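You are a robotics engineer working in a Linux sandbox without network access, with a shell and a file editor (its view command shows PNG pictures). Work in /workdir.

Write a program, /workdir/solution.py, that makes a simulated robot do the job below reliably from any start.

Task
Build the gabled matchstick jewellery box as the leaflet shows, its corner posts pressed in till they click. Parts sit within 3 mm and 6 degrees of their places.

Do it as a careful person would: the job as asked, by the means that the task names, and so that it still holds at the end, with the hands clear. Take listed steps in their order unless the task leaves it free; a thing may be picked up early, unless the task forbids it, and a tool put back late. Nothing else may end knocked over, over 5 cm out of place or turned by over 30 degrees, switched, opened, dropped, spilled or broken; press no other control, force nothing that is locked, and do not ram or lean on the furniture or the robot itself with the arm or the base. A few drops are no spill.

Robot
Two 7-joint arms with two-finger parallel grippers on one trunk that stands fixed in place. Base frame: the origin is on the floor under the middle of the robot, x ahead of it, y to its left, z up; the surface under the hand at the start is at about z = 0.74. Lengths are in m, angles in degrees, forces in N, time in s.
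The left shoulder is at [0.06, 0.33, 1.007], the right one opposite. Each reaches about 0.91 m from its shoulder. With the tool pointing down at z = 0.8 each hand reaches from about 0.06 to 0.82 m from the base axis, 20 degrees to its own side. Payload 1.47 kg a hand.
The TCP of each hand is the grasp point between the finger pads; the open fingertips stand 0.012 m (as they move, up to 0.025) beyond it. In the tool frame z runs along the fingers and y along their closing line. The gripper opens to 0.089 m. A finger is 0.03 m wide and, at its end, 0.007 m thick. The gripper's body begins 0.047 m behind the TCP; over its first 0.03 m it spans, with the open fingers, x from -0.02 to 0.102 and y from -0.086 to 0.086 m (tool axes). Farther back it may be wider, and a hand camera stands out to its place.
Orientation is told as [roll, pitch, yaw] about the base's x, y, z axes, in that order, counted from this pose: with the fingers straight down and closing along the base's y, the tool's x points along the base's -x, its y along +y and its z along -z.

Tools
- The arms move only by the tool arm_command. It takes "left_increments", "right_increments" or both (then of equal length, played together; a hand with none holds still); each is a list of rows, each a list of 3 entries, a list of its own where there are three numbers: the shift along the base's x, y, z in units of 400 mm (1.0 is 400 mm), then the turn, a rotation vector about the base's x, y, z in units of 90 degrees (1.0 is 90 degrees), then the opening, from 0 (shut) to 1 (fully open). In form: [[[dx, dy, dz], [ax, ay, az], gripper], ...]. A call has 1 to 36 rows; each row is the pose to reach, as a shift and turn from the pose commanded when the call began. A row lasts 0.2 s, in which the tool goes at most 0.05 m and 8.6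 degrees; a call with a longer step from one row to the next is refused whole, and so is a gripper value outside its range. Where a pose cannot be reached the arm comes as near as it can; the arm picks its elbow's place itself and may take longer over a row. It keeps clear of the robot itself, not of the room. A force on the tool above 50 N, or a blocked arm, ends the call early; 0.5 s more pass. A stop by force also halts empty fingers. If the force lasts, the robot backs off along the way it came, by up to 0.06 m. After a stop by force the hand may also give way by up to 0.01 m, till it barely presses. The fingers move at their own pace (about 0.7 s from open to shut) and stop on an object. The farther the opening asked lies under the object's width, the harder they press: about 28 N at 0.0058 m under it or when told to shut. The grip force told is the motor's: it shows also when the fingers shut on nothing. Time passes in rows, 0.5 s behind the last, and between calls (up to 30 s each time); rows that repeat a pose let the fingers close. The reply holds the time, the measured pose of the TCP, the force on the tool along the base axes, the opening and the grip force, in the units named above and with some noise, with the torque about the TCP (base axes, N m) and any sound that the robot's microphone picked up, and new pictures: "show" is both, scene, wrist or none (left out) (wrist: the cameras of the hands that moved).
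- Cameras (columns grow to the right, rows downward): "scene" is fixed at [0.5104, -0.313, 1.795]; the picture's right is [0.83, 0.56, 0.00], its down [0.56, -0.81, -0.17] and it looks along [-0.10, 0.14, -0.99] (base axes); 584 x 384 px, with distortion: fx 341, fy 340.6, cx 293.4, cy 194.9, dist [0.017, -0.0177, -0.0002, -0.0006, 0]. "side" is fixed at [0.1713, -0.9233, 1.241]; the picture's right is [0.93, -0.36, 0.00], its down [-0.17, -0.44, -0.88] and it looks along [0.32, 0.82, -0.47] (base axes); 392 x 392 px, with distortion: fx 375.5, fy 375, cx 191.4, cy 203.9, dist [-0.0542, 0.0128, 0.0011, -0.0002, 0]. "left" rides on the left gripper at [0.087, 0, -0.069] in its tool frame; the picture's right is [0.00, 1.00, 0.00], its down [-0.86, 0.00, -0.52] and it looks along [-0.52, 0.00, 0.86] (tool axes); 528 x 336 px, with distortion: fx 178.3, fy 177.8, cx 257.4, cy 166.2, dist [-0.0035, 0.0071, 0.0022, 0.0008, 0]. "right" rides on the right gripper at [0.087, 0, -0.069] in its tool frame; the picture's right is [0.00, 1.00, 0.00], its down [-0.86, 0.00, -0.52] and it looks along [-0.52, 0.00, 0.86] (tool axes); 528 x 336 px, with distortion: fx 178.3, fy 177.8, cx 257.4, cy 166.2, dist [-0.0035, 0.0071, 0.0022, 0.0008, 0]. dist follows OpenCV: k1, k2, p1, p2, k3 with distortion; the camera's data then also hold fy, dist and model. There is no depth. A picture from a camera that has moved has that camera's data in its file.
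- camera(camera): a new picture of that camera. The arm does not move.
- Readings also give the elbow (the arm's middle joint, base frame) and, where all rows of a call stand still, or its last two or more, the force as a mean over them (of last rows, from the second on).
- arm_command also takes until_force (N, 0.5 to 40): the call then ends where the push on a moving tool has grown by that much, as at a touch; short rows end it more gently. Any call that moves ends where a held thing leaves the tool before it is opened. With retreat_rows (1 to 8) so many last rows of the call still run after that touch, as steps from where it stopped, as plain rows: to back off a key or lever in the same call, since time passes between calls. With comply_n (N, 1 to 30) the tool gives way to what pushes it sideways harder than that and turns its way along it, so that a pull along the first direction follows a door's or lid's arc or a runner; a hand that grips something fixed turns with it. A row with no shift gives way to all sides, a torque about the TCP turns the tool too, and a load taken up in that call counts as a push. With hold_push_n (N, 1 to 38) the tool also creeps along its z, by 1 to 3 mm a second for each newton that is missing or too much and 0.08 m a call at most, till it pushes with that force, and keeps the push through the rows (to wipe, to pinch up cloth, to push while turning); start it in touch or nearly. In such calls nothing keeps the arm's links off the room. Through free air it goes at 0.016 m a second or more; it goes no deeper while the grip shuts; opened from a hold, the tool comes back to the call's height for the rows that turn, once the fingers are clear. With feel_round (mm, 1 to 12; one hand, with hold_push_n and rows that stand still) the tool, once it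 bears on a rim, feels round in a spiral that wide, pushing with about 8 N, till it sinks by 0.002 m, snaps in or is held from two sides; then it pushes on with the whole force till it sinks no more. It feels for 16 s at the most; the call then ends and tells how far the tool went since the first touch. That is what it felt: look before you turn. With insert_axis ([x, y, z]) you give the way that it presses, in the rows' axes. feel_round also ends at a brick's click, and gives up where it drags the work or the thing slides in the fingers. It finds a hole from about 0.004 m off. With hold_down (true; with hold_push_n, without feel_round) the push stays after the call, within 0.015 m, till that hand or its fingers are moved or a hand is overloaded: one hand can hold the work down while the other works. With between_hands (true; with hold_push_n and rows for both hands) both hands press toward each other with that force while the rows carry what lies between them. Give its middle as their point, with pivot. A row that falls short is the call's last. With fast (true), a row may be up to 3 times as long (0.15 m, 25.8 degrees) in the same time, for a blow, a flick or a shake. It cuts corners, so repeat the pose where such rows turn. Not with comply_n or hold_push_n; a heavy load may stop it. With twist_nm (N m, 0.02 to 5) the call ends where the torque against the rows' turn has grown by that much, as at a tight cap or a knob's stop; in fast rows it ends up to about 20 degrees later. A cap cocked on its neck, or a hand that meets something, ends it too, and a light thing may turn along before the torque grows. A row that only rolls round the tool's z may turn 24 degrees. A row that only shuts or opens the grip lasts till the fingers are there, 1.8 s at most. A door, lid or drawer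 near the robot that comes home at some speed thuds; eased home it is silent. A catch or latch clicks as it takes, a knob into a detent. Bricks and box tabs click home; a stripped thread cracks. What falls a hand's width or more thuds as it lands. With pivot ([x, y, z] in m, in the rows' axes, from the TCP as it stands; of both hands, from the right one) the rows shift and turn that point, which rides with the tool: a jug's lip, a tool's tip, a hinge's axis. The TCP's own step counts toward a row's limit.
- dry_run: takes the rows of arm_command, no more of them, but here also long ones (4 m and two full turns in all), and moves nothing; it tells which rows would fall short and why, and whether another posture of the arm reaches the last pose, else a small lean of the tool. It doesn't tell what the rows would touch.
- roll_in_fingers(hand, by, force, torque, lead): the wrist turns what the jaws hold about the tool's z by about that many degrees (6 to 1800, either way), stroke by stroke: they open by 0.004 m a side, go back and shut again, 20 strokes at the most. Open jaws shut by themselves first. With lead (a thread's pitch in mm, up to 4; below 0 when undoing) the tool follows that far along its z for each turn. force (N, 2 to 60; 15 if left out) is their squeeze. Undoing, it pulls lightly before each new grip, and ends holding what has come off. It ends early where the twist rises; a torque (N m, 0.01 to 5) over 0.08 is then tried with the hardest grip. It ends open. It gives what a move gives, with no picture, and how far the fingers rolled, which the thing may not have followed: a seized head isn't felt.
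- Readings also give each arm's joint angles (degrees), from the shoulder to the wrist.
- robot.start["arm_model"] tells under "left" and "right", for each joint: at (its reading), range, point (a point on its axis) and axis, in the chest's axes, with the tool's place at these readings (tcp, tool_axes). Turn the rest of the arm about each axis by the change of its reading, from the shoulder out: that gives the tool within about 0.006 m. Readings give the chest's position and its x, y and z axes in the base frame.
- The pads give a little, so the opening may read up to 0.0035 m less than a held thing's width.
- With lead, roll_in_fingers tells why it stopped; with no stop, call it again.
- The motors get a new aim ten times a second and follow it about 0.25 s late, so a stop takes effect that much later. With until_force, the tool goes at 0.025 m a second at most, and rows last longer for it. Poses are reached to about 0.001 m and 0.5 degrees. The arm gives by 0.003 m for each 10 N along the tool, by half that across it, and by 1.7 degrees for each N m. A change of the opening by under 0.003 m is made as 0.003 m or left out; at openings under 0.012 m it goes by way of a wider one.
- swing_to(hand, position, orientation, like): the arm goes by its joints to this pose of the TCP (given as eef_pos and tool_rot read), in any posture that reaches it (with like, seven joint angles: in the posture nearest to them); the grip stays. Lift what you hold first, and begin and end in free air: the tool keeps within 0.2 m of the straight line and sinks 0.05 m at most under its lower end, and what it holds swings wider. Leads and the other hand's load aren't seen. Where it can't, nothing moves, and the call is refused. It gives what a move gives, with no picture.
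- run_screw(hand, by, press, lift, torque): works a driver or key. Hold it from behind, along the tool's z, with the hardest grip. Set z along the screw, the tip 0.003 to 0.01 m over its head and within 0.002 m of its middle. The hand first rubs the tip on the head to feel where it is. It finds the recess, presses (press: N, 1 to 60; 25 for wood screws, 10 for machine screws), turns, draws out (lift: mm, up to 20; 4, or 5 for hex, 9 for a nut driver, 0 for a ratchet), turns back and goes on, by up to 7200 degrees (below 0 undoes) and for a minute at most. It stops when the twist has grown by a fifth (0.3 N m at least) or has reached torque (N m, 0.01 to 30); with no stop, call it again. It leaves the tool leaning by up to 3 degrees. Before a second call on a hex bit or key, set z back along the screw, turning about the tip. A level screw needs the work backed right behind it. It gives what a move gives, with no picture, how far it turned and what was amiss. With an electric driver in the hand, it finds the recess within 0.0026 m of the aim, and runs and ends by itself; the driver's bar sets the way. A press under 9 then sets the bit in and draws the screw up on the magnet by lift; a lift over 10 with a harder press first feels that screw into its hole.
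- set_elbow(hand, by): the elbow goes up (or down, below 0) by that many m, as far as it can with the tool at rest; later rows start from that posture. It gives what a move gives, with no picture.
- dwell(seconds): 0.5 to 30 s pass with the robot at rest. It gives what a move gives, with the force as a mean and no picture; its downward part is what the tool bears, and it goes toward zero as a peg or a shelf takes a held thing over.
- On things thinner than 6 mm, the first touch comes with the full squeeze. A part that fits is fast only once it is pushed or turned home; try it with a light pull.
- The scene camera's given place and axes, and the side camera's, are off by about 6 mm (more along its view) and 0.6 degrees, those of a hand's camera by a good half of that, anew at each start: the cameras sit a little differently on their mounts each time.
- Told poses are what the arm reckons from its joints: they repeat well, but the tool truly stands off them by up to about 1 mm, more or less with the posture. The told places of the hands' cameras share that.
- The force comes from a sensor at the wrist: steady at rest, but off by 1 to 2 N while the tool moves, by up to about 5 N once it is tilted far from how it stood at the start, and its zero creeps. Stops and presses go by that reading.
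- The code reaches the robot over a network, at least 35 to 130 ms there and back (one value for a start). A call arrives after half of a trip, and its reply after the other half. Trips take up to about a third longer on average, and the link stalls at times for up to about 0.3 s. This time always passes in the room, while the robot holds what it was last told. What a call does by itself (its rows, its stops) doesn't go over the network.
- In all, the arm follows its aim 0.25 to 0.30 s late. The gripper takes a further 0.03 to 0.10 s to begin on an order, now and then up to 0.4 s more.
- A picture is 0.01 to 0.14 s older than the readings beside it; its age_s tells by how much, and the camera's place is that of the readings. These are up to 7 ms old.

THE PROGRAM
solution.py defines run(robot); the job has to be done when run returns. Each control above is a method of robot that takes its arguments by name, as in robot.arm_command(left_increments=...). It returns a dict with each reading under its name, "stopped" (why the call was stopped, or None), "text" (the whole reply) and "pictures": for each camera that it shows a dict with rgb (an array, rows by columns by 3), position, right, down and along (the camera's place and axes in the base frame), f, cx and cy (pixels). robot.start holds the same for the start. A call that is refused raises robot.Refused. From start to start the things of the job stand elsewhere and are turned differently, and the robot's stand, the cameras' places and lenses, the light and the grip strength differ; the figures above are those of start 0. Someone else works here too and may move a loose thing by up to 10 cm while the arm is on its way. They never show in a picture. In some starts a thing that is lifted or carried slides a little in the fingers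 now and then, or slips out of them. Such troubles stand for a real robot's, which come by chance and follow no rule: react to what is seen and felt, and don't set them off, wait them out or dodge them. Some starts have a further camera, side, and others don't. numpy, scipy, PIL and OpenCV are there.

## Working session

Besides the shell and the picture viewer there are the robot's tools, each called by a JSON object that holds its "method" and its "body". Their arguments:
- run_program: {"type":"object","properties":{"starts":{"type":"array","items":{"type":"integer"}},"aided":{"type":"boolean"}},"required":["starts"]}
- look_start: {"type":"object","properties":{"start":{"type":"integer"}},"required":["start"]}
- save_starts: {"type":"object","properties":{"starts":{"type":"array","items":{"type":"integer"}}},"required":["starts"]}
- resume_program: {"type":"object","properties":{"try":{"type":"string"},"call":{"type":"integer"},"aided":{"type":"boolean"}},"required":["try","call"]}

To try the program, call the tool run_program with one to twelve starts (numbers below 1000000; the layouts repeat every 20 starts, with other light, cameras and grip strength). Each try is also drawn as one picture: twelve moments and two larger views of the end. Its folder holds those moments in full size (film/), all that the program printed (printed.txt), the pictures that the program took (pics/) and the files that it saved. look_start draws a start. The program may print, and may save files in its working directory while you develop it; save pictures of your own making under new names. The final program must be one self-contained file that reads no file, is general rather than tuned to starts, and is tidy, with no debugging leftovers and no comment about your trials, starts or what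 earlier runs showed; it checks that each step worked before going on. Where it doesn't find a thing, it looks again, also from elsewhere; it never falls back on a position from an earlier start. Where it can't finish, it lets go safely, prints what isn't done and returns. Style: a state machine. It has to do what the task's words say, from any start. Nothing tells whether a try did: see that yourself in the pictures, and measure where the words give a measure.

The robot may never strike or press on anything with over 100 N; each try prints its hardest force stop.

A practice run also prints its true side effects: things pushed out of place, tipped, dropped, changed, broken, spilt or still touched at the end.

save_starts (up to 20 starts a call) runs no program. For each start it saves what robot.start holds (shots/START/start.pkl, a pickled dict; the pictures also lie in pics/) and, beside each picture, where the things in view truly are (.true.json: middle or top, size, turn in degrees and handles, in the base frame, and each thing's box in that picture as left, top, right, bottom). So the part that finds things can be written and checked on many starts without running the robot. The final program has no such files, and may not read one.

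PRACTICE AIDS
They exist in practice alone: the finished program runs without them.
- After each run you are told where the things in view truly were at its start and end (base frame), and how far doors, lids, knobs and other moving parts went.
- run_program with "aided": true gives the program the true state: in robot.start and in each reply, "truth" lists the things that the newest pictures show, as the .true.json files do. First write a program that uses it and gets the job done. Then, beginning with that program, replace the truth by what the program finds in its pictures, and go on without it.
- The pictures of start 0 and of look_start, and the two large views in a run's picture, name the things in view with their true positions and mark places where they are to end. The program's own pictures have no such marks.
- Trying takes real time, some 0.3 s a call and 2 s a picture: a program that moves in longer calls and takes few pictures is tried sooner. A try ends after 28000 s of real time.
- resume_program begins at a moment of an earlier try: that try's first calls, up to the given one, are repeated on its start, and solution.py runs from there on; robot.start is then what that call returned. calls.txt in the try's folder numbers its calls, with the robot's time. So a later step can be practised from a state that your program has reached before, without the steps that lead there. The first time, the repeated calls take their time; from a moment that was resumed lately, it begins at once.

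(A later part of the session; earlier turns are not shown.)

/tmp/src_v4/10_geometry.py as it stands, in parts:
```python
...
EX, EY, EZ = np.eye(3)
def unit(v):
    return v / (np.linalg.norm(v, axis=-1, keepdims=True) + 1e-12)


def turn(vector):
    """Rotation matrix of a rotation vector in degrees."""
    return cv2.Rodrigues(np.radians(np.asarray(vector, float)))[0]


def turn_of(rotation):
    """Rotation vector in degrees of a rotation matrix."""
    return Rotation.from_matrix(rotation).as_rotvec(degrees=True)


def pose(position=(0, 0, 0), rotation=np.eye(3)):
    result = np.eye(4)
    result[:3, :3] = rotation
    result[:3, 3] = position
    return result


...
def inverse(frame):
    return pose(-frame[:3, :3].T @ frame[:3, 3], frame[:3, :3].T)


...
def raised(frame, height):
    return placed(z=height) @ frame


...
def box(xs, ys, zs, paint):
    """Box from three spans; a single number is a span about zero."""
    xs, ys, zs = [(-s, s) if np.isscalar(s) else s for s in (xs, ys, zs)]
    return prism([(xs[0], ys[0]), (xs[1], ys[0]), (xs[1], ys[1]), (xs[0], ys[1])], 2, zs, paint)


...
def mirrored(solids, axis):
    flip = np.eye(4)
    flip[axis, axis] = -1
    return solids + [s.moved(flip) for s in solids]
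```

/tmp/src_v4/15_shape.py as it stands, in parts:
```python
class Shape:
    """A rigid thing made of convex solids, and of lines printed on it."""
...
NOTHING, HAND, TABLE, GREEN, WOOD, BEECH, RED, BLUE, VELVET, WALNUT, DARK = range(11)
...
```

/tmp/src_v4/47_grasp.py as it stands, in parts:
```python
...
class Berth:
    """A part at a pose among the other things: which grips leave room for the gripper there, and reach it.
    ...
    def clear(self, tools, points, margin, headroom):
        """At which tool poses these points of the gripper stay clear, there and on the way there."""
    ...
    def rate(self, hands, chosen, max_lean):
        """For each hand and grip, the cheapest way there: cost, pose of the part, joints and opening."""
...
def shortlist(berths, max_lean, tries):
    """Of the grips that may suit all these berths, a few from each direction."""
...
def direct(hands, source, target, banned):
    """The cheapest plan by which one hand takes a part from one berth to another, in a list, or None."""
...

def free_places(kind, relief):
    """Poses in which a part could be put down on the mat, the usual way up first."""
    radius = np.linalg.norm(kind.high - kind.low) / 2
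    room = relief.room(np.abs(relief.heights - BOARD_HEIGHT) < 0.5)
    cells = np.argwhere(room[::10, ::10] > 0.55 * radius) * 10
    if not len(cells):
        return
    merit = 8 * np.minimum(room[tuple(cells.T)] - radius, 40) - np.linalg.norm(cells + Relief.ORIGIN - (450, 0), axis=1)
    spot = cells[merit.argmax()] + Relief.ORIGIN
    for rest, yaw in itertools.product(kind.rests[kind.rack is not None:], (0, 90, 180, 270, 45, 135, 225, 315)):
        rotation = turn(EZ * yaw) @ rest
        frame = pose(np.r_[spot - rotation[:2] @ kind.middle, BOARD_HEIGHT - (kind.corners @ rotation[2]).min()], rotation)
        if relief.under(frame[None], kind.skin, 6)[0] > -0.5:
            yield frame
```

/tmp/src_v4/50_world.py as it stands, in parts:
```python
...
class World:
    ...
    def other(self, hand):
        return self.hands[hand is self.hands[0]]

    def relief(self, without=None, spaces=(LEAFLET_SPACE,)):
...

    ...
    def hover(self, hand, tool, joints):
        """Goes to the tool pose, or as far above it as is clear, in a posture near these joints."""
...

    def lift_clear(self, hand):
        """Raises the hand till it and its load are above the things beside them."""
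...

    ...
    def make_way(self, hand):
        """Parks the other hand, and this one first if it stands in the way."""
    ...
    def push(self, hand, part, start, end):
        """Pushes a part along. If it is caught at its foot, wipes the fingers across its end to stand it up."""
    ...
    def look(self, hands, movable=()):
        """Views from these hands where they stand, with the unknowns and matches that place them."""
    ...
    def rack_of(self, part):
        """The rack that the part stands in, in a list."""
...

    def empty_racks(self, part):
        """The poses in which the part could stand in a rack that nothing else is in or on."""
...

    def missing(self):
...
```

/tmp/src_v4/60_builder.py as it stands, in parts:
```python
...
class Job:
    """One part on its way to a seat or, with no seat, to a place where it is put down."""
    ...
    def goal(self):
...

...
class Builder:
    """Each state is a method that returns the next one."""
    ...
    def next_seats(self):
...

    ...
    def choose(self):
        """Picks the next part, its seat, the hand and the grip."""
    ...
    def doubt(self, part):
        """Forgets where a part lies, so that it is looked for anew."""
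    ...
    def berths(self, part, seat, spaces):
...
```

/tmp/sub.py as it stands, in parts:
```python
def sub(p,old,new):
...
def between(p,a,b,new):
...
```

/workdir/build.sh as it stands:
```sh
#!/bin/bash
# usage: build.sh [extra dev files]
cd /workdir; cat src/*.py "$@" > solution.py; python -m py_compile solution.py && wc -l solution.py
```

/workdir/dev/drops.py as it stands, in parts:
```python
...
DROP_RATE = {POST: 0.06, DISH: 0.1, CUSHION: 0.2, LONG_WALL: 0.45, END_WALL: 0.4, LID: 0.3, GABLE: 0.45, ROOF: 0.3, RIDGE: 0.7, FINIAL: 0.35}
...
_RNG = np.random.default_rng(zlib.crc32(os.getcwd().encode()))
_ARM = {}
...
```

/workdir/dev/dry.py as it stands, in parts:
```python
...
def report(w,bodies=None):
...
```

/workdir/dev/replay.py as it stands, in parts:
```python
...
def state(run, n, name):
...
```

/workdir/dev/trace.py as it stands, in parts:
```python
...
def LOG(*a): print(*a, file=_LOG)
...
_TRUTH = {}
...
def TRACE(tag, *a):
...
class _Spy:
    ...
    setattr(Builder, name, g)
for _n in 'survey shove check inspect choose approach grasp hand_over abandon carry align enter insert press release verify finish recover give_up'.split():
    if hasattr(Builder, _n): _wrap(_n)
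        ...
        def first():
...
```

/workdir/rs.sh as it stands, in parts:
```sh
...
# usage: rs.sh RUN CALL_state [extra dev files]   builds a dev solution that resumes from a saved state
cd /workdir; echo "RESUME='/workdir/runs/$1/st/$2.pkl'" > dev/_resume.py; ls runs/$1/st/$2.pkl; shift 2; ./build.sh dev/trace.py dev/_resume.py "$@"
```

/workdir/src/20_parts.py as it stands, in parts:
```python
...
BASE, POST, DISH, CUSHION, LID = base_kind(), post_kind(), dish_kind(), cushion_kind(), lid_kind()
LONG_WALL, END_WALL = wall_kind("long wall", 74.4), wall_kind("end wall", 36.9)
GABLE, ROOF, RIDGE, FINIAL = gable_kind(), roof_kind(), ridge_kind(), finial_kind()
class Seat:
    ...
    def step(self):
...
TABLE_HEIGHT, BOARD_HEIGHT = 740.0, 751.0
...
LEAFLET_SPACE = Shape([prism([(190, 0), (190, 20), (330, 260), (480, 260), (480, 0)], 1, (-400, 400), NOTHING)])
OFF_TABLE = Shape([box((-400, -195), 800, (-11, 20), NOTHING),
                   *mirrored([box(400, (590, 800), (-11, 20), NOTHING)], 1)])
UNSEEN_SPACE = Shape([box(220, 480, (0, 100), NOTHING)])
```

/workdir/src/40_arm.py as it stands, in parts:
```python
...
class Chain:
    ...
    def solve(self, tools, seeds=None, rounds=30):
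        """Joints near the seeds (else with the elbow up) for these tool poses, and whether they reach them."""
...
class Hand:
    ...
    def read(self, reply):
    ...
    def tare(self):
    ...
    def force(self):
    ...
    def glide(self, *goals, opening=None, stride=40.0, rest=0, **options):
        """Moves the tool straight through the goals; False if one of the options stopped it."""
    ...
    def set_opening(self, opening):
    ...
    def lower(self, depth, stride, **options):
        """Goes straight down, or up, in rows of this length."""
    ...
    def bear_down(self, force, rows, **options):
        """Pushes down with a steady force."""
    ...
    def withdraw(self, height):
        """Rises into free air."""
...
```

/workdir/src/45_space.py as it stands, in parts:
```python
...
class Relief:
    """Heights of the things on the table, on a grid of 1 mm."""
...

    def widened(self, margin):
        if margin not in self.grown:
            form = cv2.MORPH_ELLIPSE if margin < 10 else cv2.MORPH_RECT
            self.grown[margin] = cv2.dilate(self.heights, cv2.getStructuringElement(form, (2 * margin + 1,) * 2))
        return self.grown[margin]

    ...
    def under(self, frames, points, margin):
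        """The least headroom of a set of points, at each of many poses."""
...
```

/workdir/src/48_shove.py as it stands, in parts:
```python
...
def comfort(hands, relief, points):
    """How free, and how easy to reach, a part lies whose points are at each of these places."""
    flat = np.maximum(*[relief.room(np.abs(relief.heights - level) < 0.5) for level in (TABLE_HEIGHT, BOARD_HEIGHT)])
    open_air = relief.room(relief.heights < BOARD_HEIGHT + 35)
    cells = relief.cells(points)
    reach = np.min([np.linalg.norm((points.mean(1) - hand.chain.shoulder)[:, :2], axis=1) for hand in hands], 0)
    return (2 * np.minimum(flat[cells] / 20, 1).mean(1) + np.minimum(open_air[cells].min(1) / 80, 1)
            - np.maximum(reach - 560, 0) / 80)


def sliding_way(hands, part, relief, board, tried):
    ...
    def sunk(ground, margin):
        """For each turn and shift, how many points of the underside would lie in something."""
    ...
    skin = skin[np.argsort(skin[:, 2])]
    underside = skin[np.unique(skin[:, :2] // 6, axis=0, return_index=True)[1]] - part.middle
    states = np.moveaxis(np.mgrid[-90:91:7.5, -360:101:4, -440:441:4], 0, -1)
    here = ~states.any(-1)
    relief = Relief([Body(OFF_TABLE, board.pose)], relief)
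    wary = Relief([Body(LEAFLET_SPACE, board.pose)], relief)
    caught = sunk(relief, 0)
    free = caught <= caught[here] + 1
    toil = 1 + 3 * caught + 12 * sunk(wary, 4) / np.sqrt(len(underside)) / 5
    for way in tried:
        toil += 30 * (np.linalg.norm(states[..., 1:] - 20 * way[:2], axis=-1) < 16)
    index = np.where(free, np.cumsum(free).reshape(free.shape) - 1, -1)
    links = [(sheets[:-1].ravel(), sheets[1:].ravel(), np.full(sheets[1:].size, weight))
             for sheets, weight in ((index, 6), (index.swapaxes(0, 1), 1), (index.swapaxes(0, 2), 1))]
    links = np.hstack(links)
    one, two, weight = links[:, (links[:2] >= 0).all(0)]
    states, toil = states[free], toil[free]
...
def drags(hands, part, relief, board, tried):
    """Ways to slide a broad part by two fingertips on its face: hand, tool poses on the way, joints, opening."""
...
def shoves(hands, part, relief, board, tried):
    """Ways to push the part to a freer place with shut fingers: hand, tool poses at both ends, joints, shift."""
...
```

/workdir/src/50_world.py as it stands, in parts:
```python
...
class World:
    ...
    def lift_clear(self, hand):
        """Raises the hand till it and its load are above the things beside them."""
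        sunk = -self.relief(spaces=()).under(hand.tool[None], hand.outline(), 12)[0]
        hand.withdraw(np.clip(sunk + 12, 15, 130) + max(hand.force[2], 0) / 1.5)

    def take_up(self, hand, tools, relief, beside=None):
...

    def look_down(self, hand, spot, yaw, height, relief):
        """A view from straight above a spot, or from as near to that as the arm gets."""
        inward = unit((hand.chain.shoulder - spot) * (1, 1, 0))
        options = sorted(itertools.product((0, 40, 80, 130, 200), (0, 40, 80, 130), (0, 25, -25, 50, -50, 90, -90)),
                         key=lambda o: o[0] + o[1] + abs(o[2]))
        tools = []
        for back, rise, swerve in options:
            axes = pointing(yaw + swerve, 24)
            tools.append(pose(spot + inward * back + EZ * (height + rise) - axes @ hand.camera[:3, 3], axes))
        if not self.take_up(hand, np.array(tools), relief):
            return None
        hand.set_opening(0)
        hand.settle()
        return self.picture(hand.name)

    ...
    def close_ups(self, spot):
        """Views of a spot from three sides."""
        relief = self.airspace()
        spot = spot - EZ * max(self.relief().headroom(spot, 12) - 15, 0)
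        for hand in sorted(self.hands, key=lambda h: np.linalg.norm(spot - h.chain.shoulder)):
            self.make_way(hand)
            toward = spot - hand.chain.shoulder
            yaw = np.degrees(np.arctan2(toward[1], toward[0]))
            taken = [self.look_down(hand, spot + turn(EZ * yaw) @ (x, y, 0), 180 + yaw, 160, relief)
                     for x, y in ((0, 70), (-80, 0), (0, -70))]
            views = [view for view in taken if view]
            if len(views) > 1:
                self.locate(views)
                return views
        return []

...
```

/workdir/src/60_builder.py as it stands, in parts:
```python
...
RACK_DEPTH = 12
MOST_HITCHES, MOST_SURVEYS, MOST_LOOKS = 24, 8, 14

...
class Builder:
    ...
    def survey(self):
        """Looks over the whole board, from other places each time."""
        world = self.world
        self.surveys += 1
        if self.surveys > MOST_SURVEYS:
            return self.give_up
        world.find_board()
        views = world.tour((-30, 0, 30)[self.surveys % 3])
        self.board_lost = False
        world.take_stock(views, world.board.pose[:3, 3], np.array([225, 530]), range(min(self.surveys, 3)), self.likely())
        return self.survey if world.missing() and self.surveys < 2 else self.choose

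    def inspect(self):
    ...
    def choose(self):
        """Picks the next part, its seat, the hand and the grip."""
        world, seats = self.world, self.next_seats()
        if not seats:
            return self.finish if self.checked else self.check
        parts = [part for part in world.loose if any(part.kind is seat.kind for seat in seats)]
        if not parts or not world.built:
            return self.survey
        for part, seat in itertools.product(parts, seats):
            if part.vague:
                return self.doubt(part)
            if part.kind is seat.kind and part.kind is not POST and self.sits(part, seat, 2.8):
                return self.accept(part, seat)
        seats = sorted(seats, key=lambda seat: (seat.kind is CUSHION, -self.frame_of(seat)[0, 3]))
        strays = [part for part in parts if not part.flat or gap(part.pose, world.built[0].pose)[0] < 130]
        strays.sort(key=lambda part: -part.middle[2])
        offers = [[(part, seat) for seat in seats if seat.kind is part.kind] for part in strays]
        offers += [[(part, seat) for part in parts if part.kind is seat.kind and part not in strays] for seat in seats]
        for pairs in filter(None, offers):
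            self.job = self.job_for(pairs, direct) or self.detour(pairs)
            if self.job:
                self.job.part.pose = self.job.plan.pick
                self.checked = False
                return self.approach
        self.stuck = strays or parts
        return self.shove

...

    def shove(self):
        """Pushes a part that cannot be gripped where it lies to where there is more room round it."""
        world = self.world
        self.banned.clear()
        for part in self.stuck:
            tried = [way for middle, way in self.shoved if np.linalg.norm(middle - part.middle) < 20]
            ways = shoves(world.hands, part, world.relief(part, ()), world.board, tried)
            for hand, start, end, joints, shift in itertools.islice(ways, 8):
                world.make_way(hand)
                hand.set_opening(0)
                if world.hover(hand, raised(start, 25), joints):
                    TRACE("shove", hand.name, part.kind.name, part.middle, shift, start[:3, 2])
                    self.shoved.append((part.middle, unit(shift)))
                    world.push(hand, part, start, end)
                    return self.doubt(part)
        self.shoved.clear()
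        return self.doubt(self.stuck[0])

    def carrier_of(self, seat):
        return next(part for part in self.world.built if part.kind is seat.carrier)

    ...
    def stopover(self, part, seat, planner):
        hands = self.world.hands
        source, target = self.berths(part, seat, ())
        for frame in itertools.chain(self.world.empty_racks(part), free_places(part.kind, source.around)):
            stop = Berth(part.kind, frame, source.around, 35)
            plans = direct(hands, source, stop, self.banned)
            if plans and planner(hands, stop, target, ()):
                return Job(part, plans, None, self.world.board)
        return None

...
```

View /workdir/v/a.png

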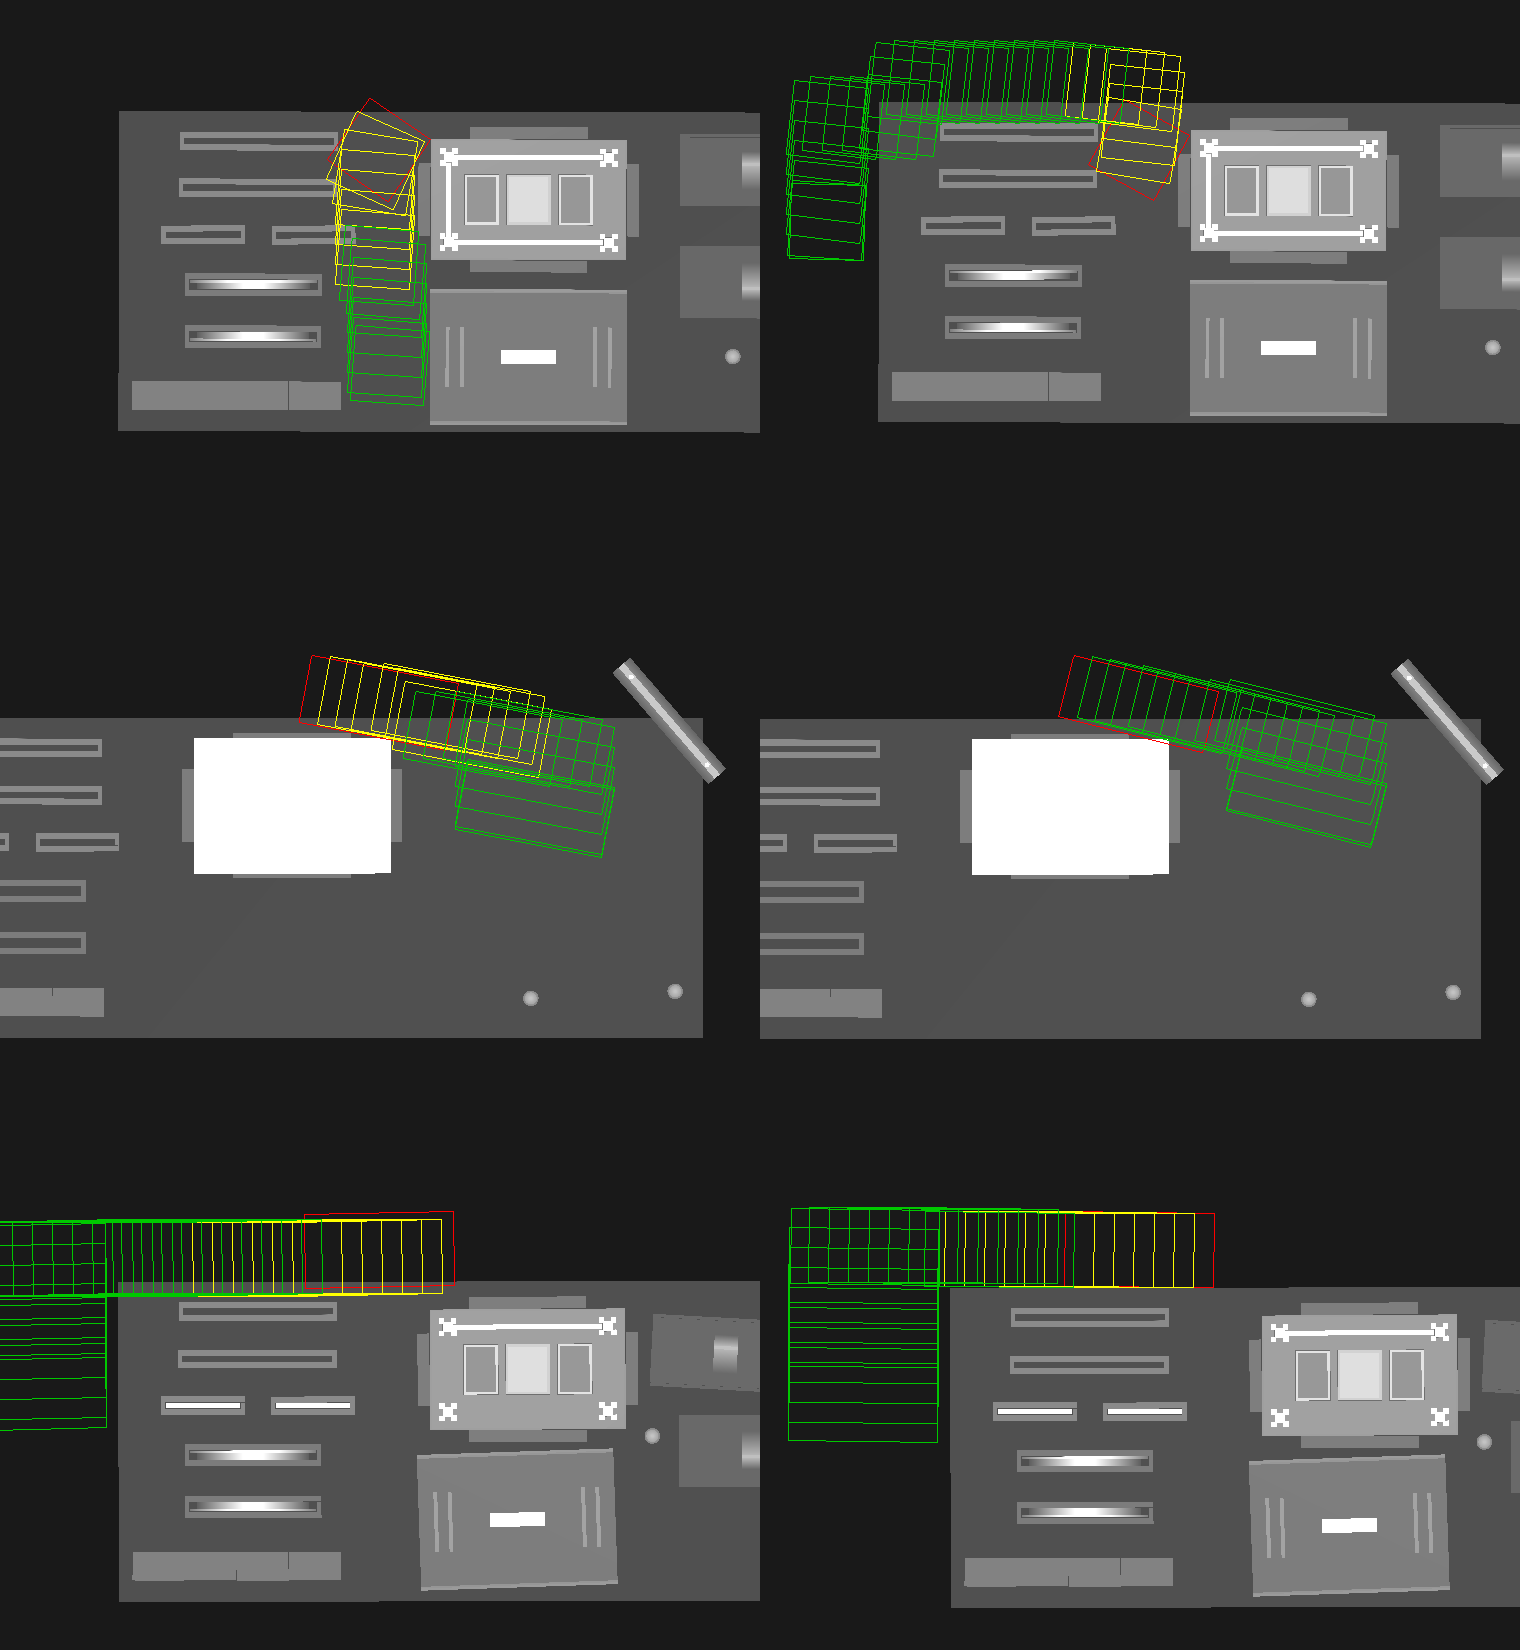

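```bash
cd /workdir && python - <<'EOF'
exec(open('/tmp/sub.py').read())
between('src/20_parts.py',"OFF_TABLE =","UNSEEN_SPACE =","""OFF_TABLE = Shape([box((-700, -195), 1000, (-11, 20), NOTHING),
                   *mirrored([box(700, (590, 1000), (-11, 20), NOTHING)], 1)])
""")
between('src/47_grasp.py',"def free_places",None,'''def free_places(kind, relief):
    """Poses in which a part could be put down on the mat or the table, the usual way up first."""
    radius = np.linalg.norm(kind.high - kind.low) / 2
    room = relief.flat_room()
    cells = np.argwhere(room[::10, ::10] > 0.55 * radius) * 10
    merit = 8 * np.minimum(room[tuple(cells.T)] - radius, 40) - np.linalg.norm(cells + Relief.ORIGIN - (450, 0), axis=1)
    for _ in range(3 if len(cells) else 0):
        cell = cells[merit.argmax()]
        merit[np.linalg.norm(cells - cell, axis=1) < 120] = -np.inf
        for rest, yaw in itertools.product(kind.rests[kind.rack is not None:], (0, 90, 180, 270, 45, 135, 225, 315)):
            rotation = turn(EZ * yaw) @ rest
            height = relief.heights[tuple(cell)] - (kind.corners @ rotation[2]).min()
            frame = pose(np.r_[cell + Relief.ORIGIN - rotation[:2] @ kind.middle, height], rotation)
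            if relief.under(frame[None], kind.skin, 6)[0] > -0.5:
                yield frame
''')
sub('src/45_space.py','''    def widened(self, margin):''','''    def flat_room(self):
        """For each cell of the bare mat or table, how far it is to a step."""
        return sum(self.room(np.abs(self.heights - level) < 0.5) for level in (TABLE_HEIGHT, BOARD_HEIGHT))

    def widened(self, margin):''')
sub('src/48_shove.py','''    flat = np.maximum(*[relief.room(np.abs(relief.heights - level) < 0.5) for level in (TABLE_HEIGHT, BOARD_HEIGHT)])
    open_air = relief.room(relief.heights < BOARD_HEIGHT + 35)
''','''    flat, open_air = relief.flat_room(), relief.room(relief.heights < BOARD_HEIGHT + 35)
''')
sub('src/48_shove.py',"12 * sunk(wary, 4) / np.sqrt(len(underside)) / 5","0.15 * sunk(wary, 4)")
sub('src/50_world.py','''        hand.withdraw(np.clip(sunk + 12, 15, 130) + max(hand.force[2], 0) / 1.5)
''','''        heights = np.linspace(12, np.clip(sunk + 12, 15, 130) + max(hand.force[2], 0) / 1.5, 12)
        joints, good = hand.chain.solve(np.array([raised(hand.tool, height) for height in heights]), hand.joints)
        hand.withdraw(heights[good & (joints[:, 3] > 24)].max(initial=12))
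''')
sub('src/50_world.py','''    def look_down(self''','''    def drag(self, hand, part, tools):
        """Presses the fingertips on a part and slides it along."""
        self.look([hand])
        tools = inverse(hand.shift) @ tools
        hand.tare()
        if (hand.glide(raised(tools[0], 12), stride=4.5, rest=1, until_force=5)
                and not hand.lower(24, 3, until_force=2)):
            hand.bear_down(5, 4)
            start = hand.tool
            for leg in np.split(tools, range(1, len(tools), 8))[1:]:
                goals = [raised(tool, hand.aim[2, 3] - tool[2, 3]) for tool in leg]
                free = hand.glide(*goals, stride=5, hold_push_n=5, insert_axis=[0, 0, -1], until_force=9)
                hand.aim = hand.tool.copy()
                TRACE("drag", free, hand.force, hand.tool[:3, 3] - leg[-1, :3, 3])
                if not free or np.linalg.norm(hand.force[:2]) > 8:
                    break
            part.pose = hand.tool @ inverse(start) @ part.pose
        self.lift_clear(hand)

    def look_down(self''')
sub('src/50_world.py','''        for hand in sorted(self.hands, key=lambda h: np.linalg.norm(spot - h.chain.shoulder)):
            self.make_way(hand)
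            toward''','''        near, far = sorted(self.hands, key=lambda hand: np.linalg.norm(spot - hand.chain.shoulder))
        for hand, aside in ((near, far), (near, near), (far, near)):
            self.make_way(self.other(aside))
            toward''')
between('src/60_builder.py',"    def shove(self):","    def carrier_of",'''    def tried_with(self, part):
        """The directions in which it was tried to move a part from where it now lies."""
        return [way for middle, way in self.shoved if np.linalg.norm(middle - part.middle) < 15]

    def drag(self):
        """Slides a part that cannot be gripped where it lies to where there is more room round it."""
        world = self.world
        self.banned.clear()
        for part in [part for part in self.stuck if len(self.tried_with(part)) % 3 < 2]:
            ways = drags(world.hands, part, world.relief(part, ()), world.board, self.tried_with(part))
            for hand, tools, joints, opening in ways[:6]:
                world.make_way(hand)
                hand.set_opening(opening)
                if world.hover(hand, raised(tools[0], 25), joints):
                    way = unit(tools[:7][-1, :3, 3] - tools[0, :3, 3])
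                    TRACE("drags", hand.name, part.kind.name, part.middle, tools[-1, :3, 3] - tools[0, :3, 3], turn_of(tools[-1, :3, :3] @ tools[0, :3, :3].T), tools[0, :3, 2], opening)
                    self.shoved.append((part.middle, way))
                    world.drag(hand, part, tools)
                    return self.doubt(part)
        return self.shove

    def shove(self):
        """Pushes such a part from the side."""
        world = self.world
        for part in self.stuck:
            ways = shoves(world.hands, part, world.relief(part, ()), world.board, self.tried_with(part))
            for hand, start, end, joints, shift in itertools.islice(ways, 8):
                world.make_way(hand)
                hand.set_opening(0)
                if world.hover(hand, raised(start, 25), joints):
                    TRACE("shove", hand.name, part.kind.name, part.middle, shift, start[:3, 2])
                    self.shoved.append((part.middle, unit(shift)))
                    world.push(hand, part, start, end)
                    return self.doubt(part)
        self.shoved.clear()
        return self.doubt(self.stuck[0])

''')
sub('src/60_builder.py','''        self.stuck = strays or parts
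        return self.shove''','''        self.stuck = strays or parts
        return self.drag''')
sub('src/60_builder.py','''        hands = self.world.hands
        source, target = self.berths(part, seat, ())
        for frame in itertools.chain(self.world.empty_racks(part), free_places(part.kind, source.around)):
            stop = Berth(part.kind, frame, source.around, 35)
            plans = direct(hands, source, stop, self.banned)
            if plans and planner(hands, stop, target, ()):
                return Job(part, plans, None, self.world.board)
''','''        world = self.world
        source, target = self.berths(part, seat, ())
        if not source.rate(world.hands, shortlist([source], 95, 12), 95):
            return None
        for frame in [*world.empty_racks(part), *free_places(part.kind, world.relief(part, (LEAFLET_SPACE, OFF_TABLE)))]:
            stop = Berth(part.kind, frame, source.around, 35)
            plans = direct(world.hands, source, stop, self.banned)
            if plans and planner(world.hands, stop, target, ()):
                return Job(part, plans, None, world.board)
''')
sub('src/60_builder.py',"MOST_LOOKS = 24, 8, 14","MOST_LOOKS = 24, 8, 30")
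sub('dev/trace.py',"'survey shove check","'survey drag shove check")
EOF
cat > /tmp/de.py <<'EOF'
exec(open('/workdir/dev/dry.py').read())
for run,n in (('024_start30',628),('024_start30',650),('024_start36',940),('024_start38',528),('024_start38',558)):
    b=state(run,n,'choose'); t=time.time(); r=b.choose(); print(run,n,r.__name__,b.job and (b.job.seat,b.job.goal[:3,3]),'%.0fs'%(time.time()-t))
b=state('024_start22',508,'inspect'); w=b.world; w.make_way(w.hands[1]); report(w)
EOF
python /tmp/de.py
```

```text
024_start30 628 approach (None, array([510.  , 142.7 , 753.47])) 34s
024_start30 650 approach (None, array([510.  , 142.7 , 753.47])) 22s
024_start36 940 drag None 2s
024_start38 528 drag None 14s
024_start38 558 drag None 6s
left swing [773. 248. 910.] -> [ 603.  486. 1075.] dq [-20. -52.  -2.  58.  -8.  -5.  41.] clear 120 at 0; arm 177 at 2
left swing [ 603.  486. 1075.] -> [ 300.  540. 1070.] dq [-20. -49.  -2.  52.  -9.  -2.  42.] clear 305 at 59; arm 177 at 29
```

```bash
cd /workdir && cat > dev/flatdrops.py <<'EOF'
# dev only: skips the small parts, drops most of the flat ones, and goes on after giving one up
DROP_RATE.update({POST: 0, LONG_WALL: 0.95, END_WALL: 0.9, LID: 0.3, GABLE: 0.8, ROOF: 0.8, RIDGE: 0.7, FINIAL: 0})
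MOST_HITCHES, MOST_SURVEYS, MOST_LOOKS = 90, 9, 14
def SETUP(b):
    b.steps[1].clear(); b.steps[-1].clear()
_give0 = Builder.give_up
def _give(self):
    global KIT
    _TRUTH['gave'] = _TRUTH.get('gave', 0) + 1
    seats = self.next_seats()
    LOG('#%d GIVEUP' % _CALLS[0], [s.kind.name for s in seats], 'missing', [(k.name, c) for k, c in self.world.missing()])
    print('GIVEUP #%d' % _CALLS[0], [s.kind.name for s in seats])
    if _TRUTH['gave'] > 2 or self.hitches >= MOST_HITCHES or not seats or seats[0].kind in (LID, GABLE, ROOF, RIDGE) or self.job and self.job.hand.holding: return _give0(self)
    gone = dict(self.world.missing())
    KIT = tuple((k, c - gone.get(k, 0)) for k, c in KIT)
    seats.pop(); self.looks = 0; self.surveys = 3; self.job = None
    return self.choose
_give.__name__ = 'give_up'
Builder.give_up = _give
_carry1 = Builder.carry
def _carry2(self):
    j = self.job
    n = _TRUTH.setdefault('drops', {}).get(j.part.kind, 0)
    if not hasattr(j, 'diced'):
        j.diced = True
        if self.looks == 0 or self.world.rack_of(j.part) or j.part.flat and self.looks < 2:
            if n < 3 and _RNG.random() < DROP_RATE[j.part.kind]:
                _TRUTH['drops'][j.part.kind] = n + 1
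                _ARM.update(hand=j.hand, left=_RNG.exponential(90) + 25)
    return _carry1(self)
_carry2.__name__ = 'carry'
Builder.carry = _carry2
EOF
./build.sh dev/trace.py dev/drops.py dev/flatdrops.py
```

```text
2746 solution.py
```

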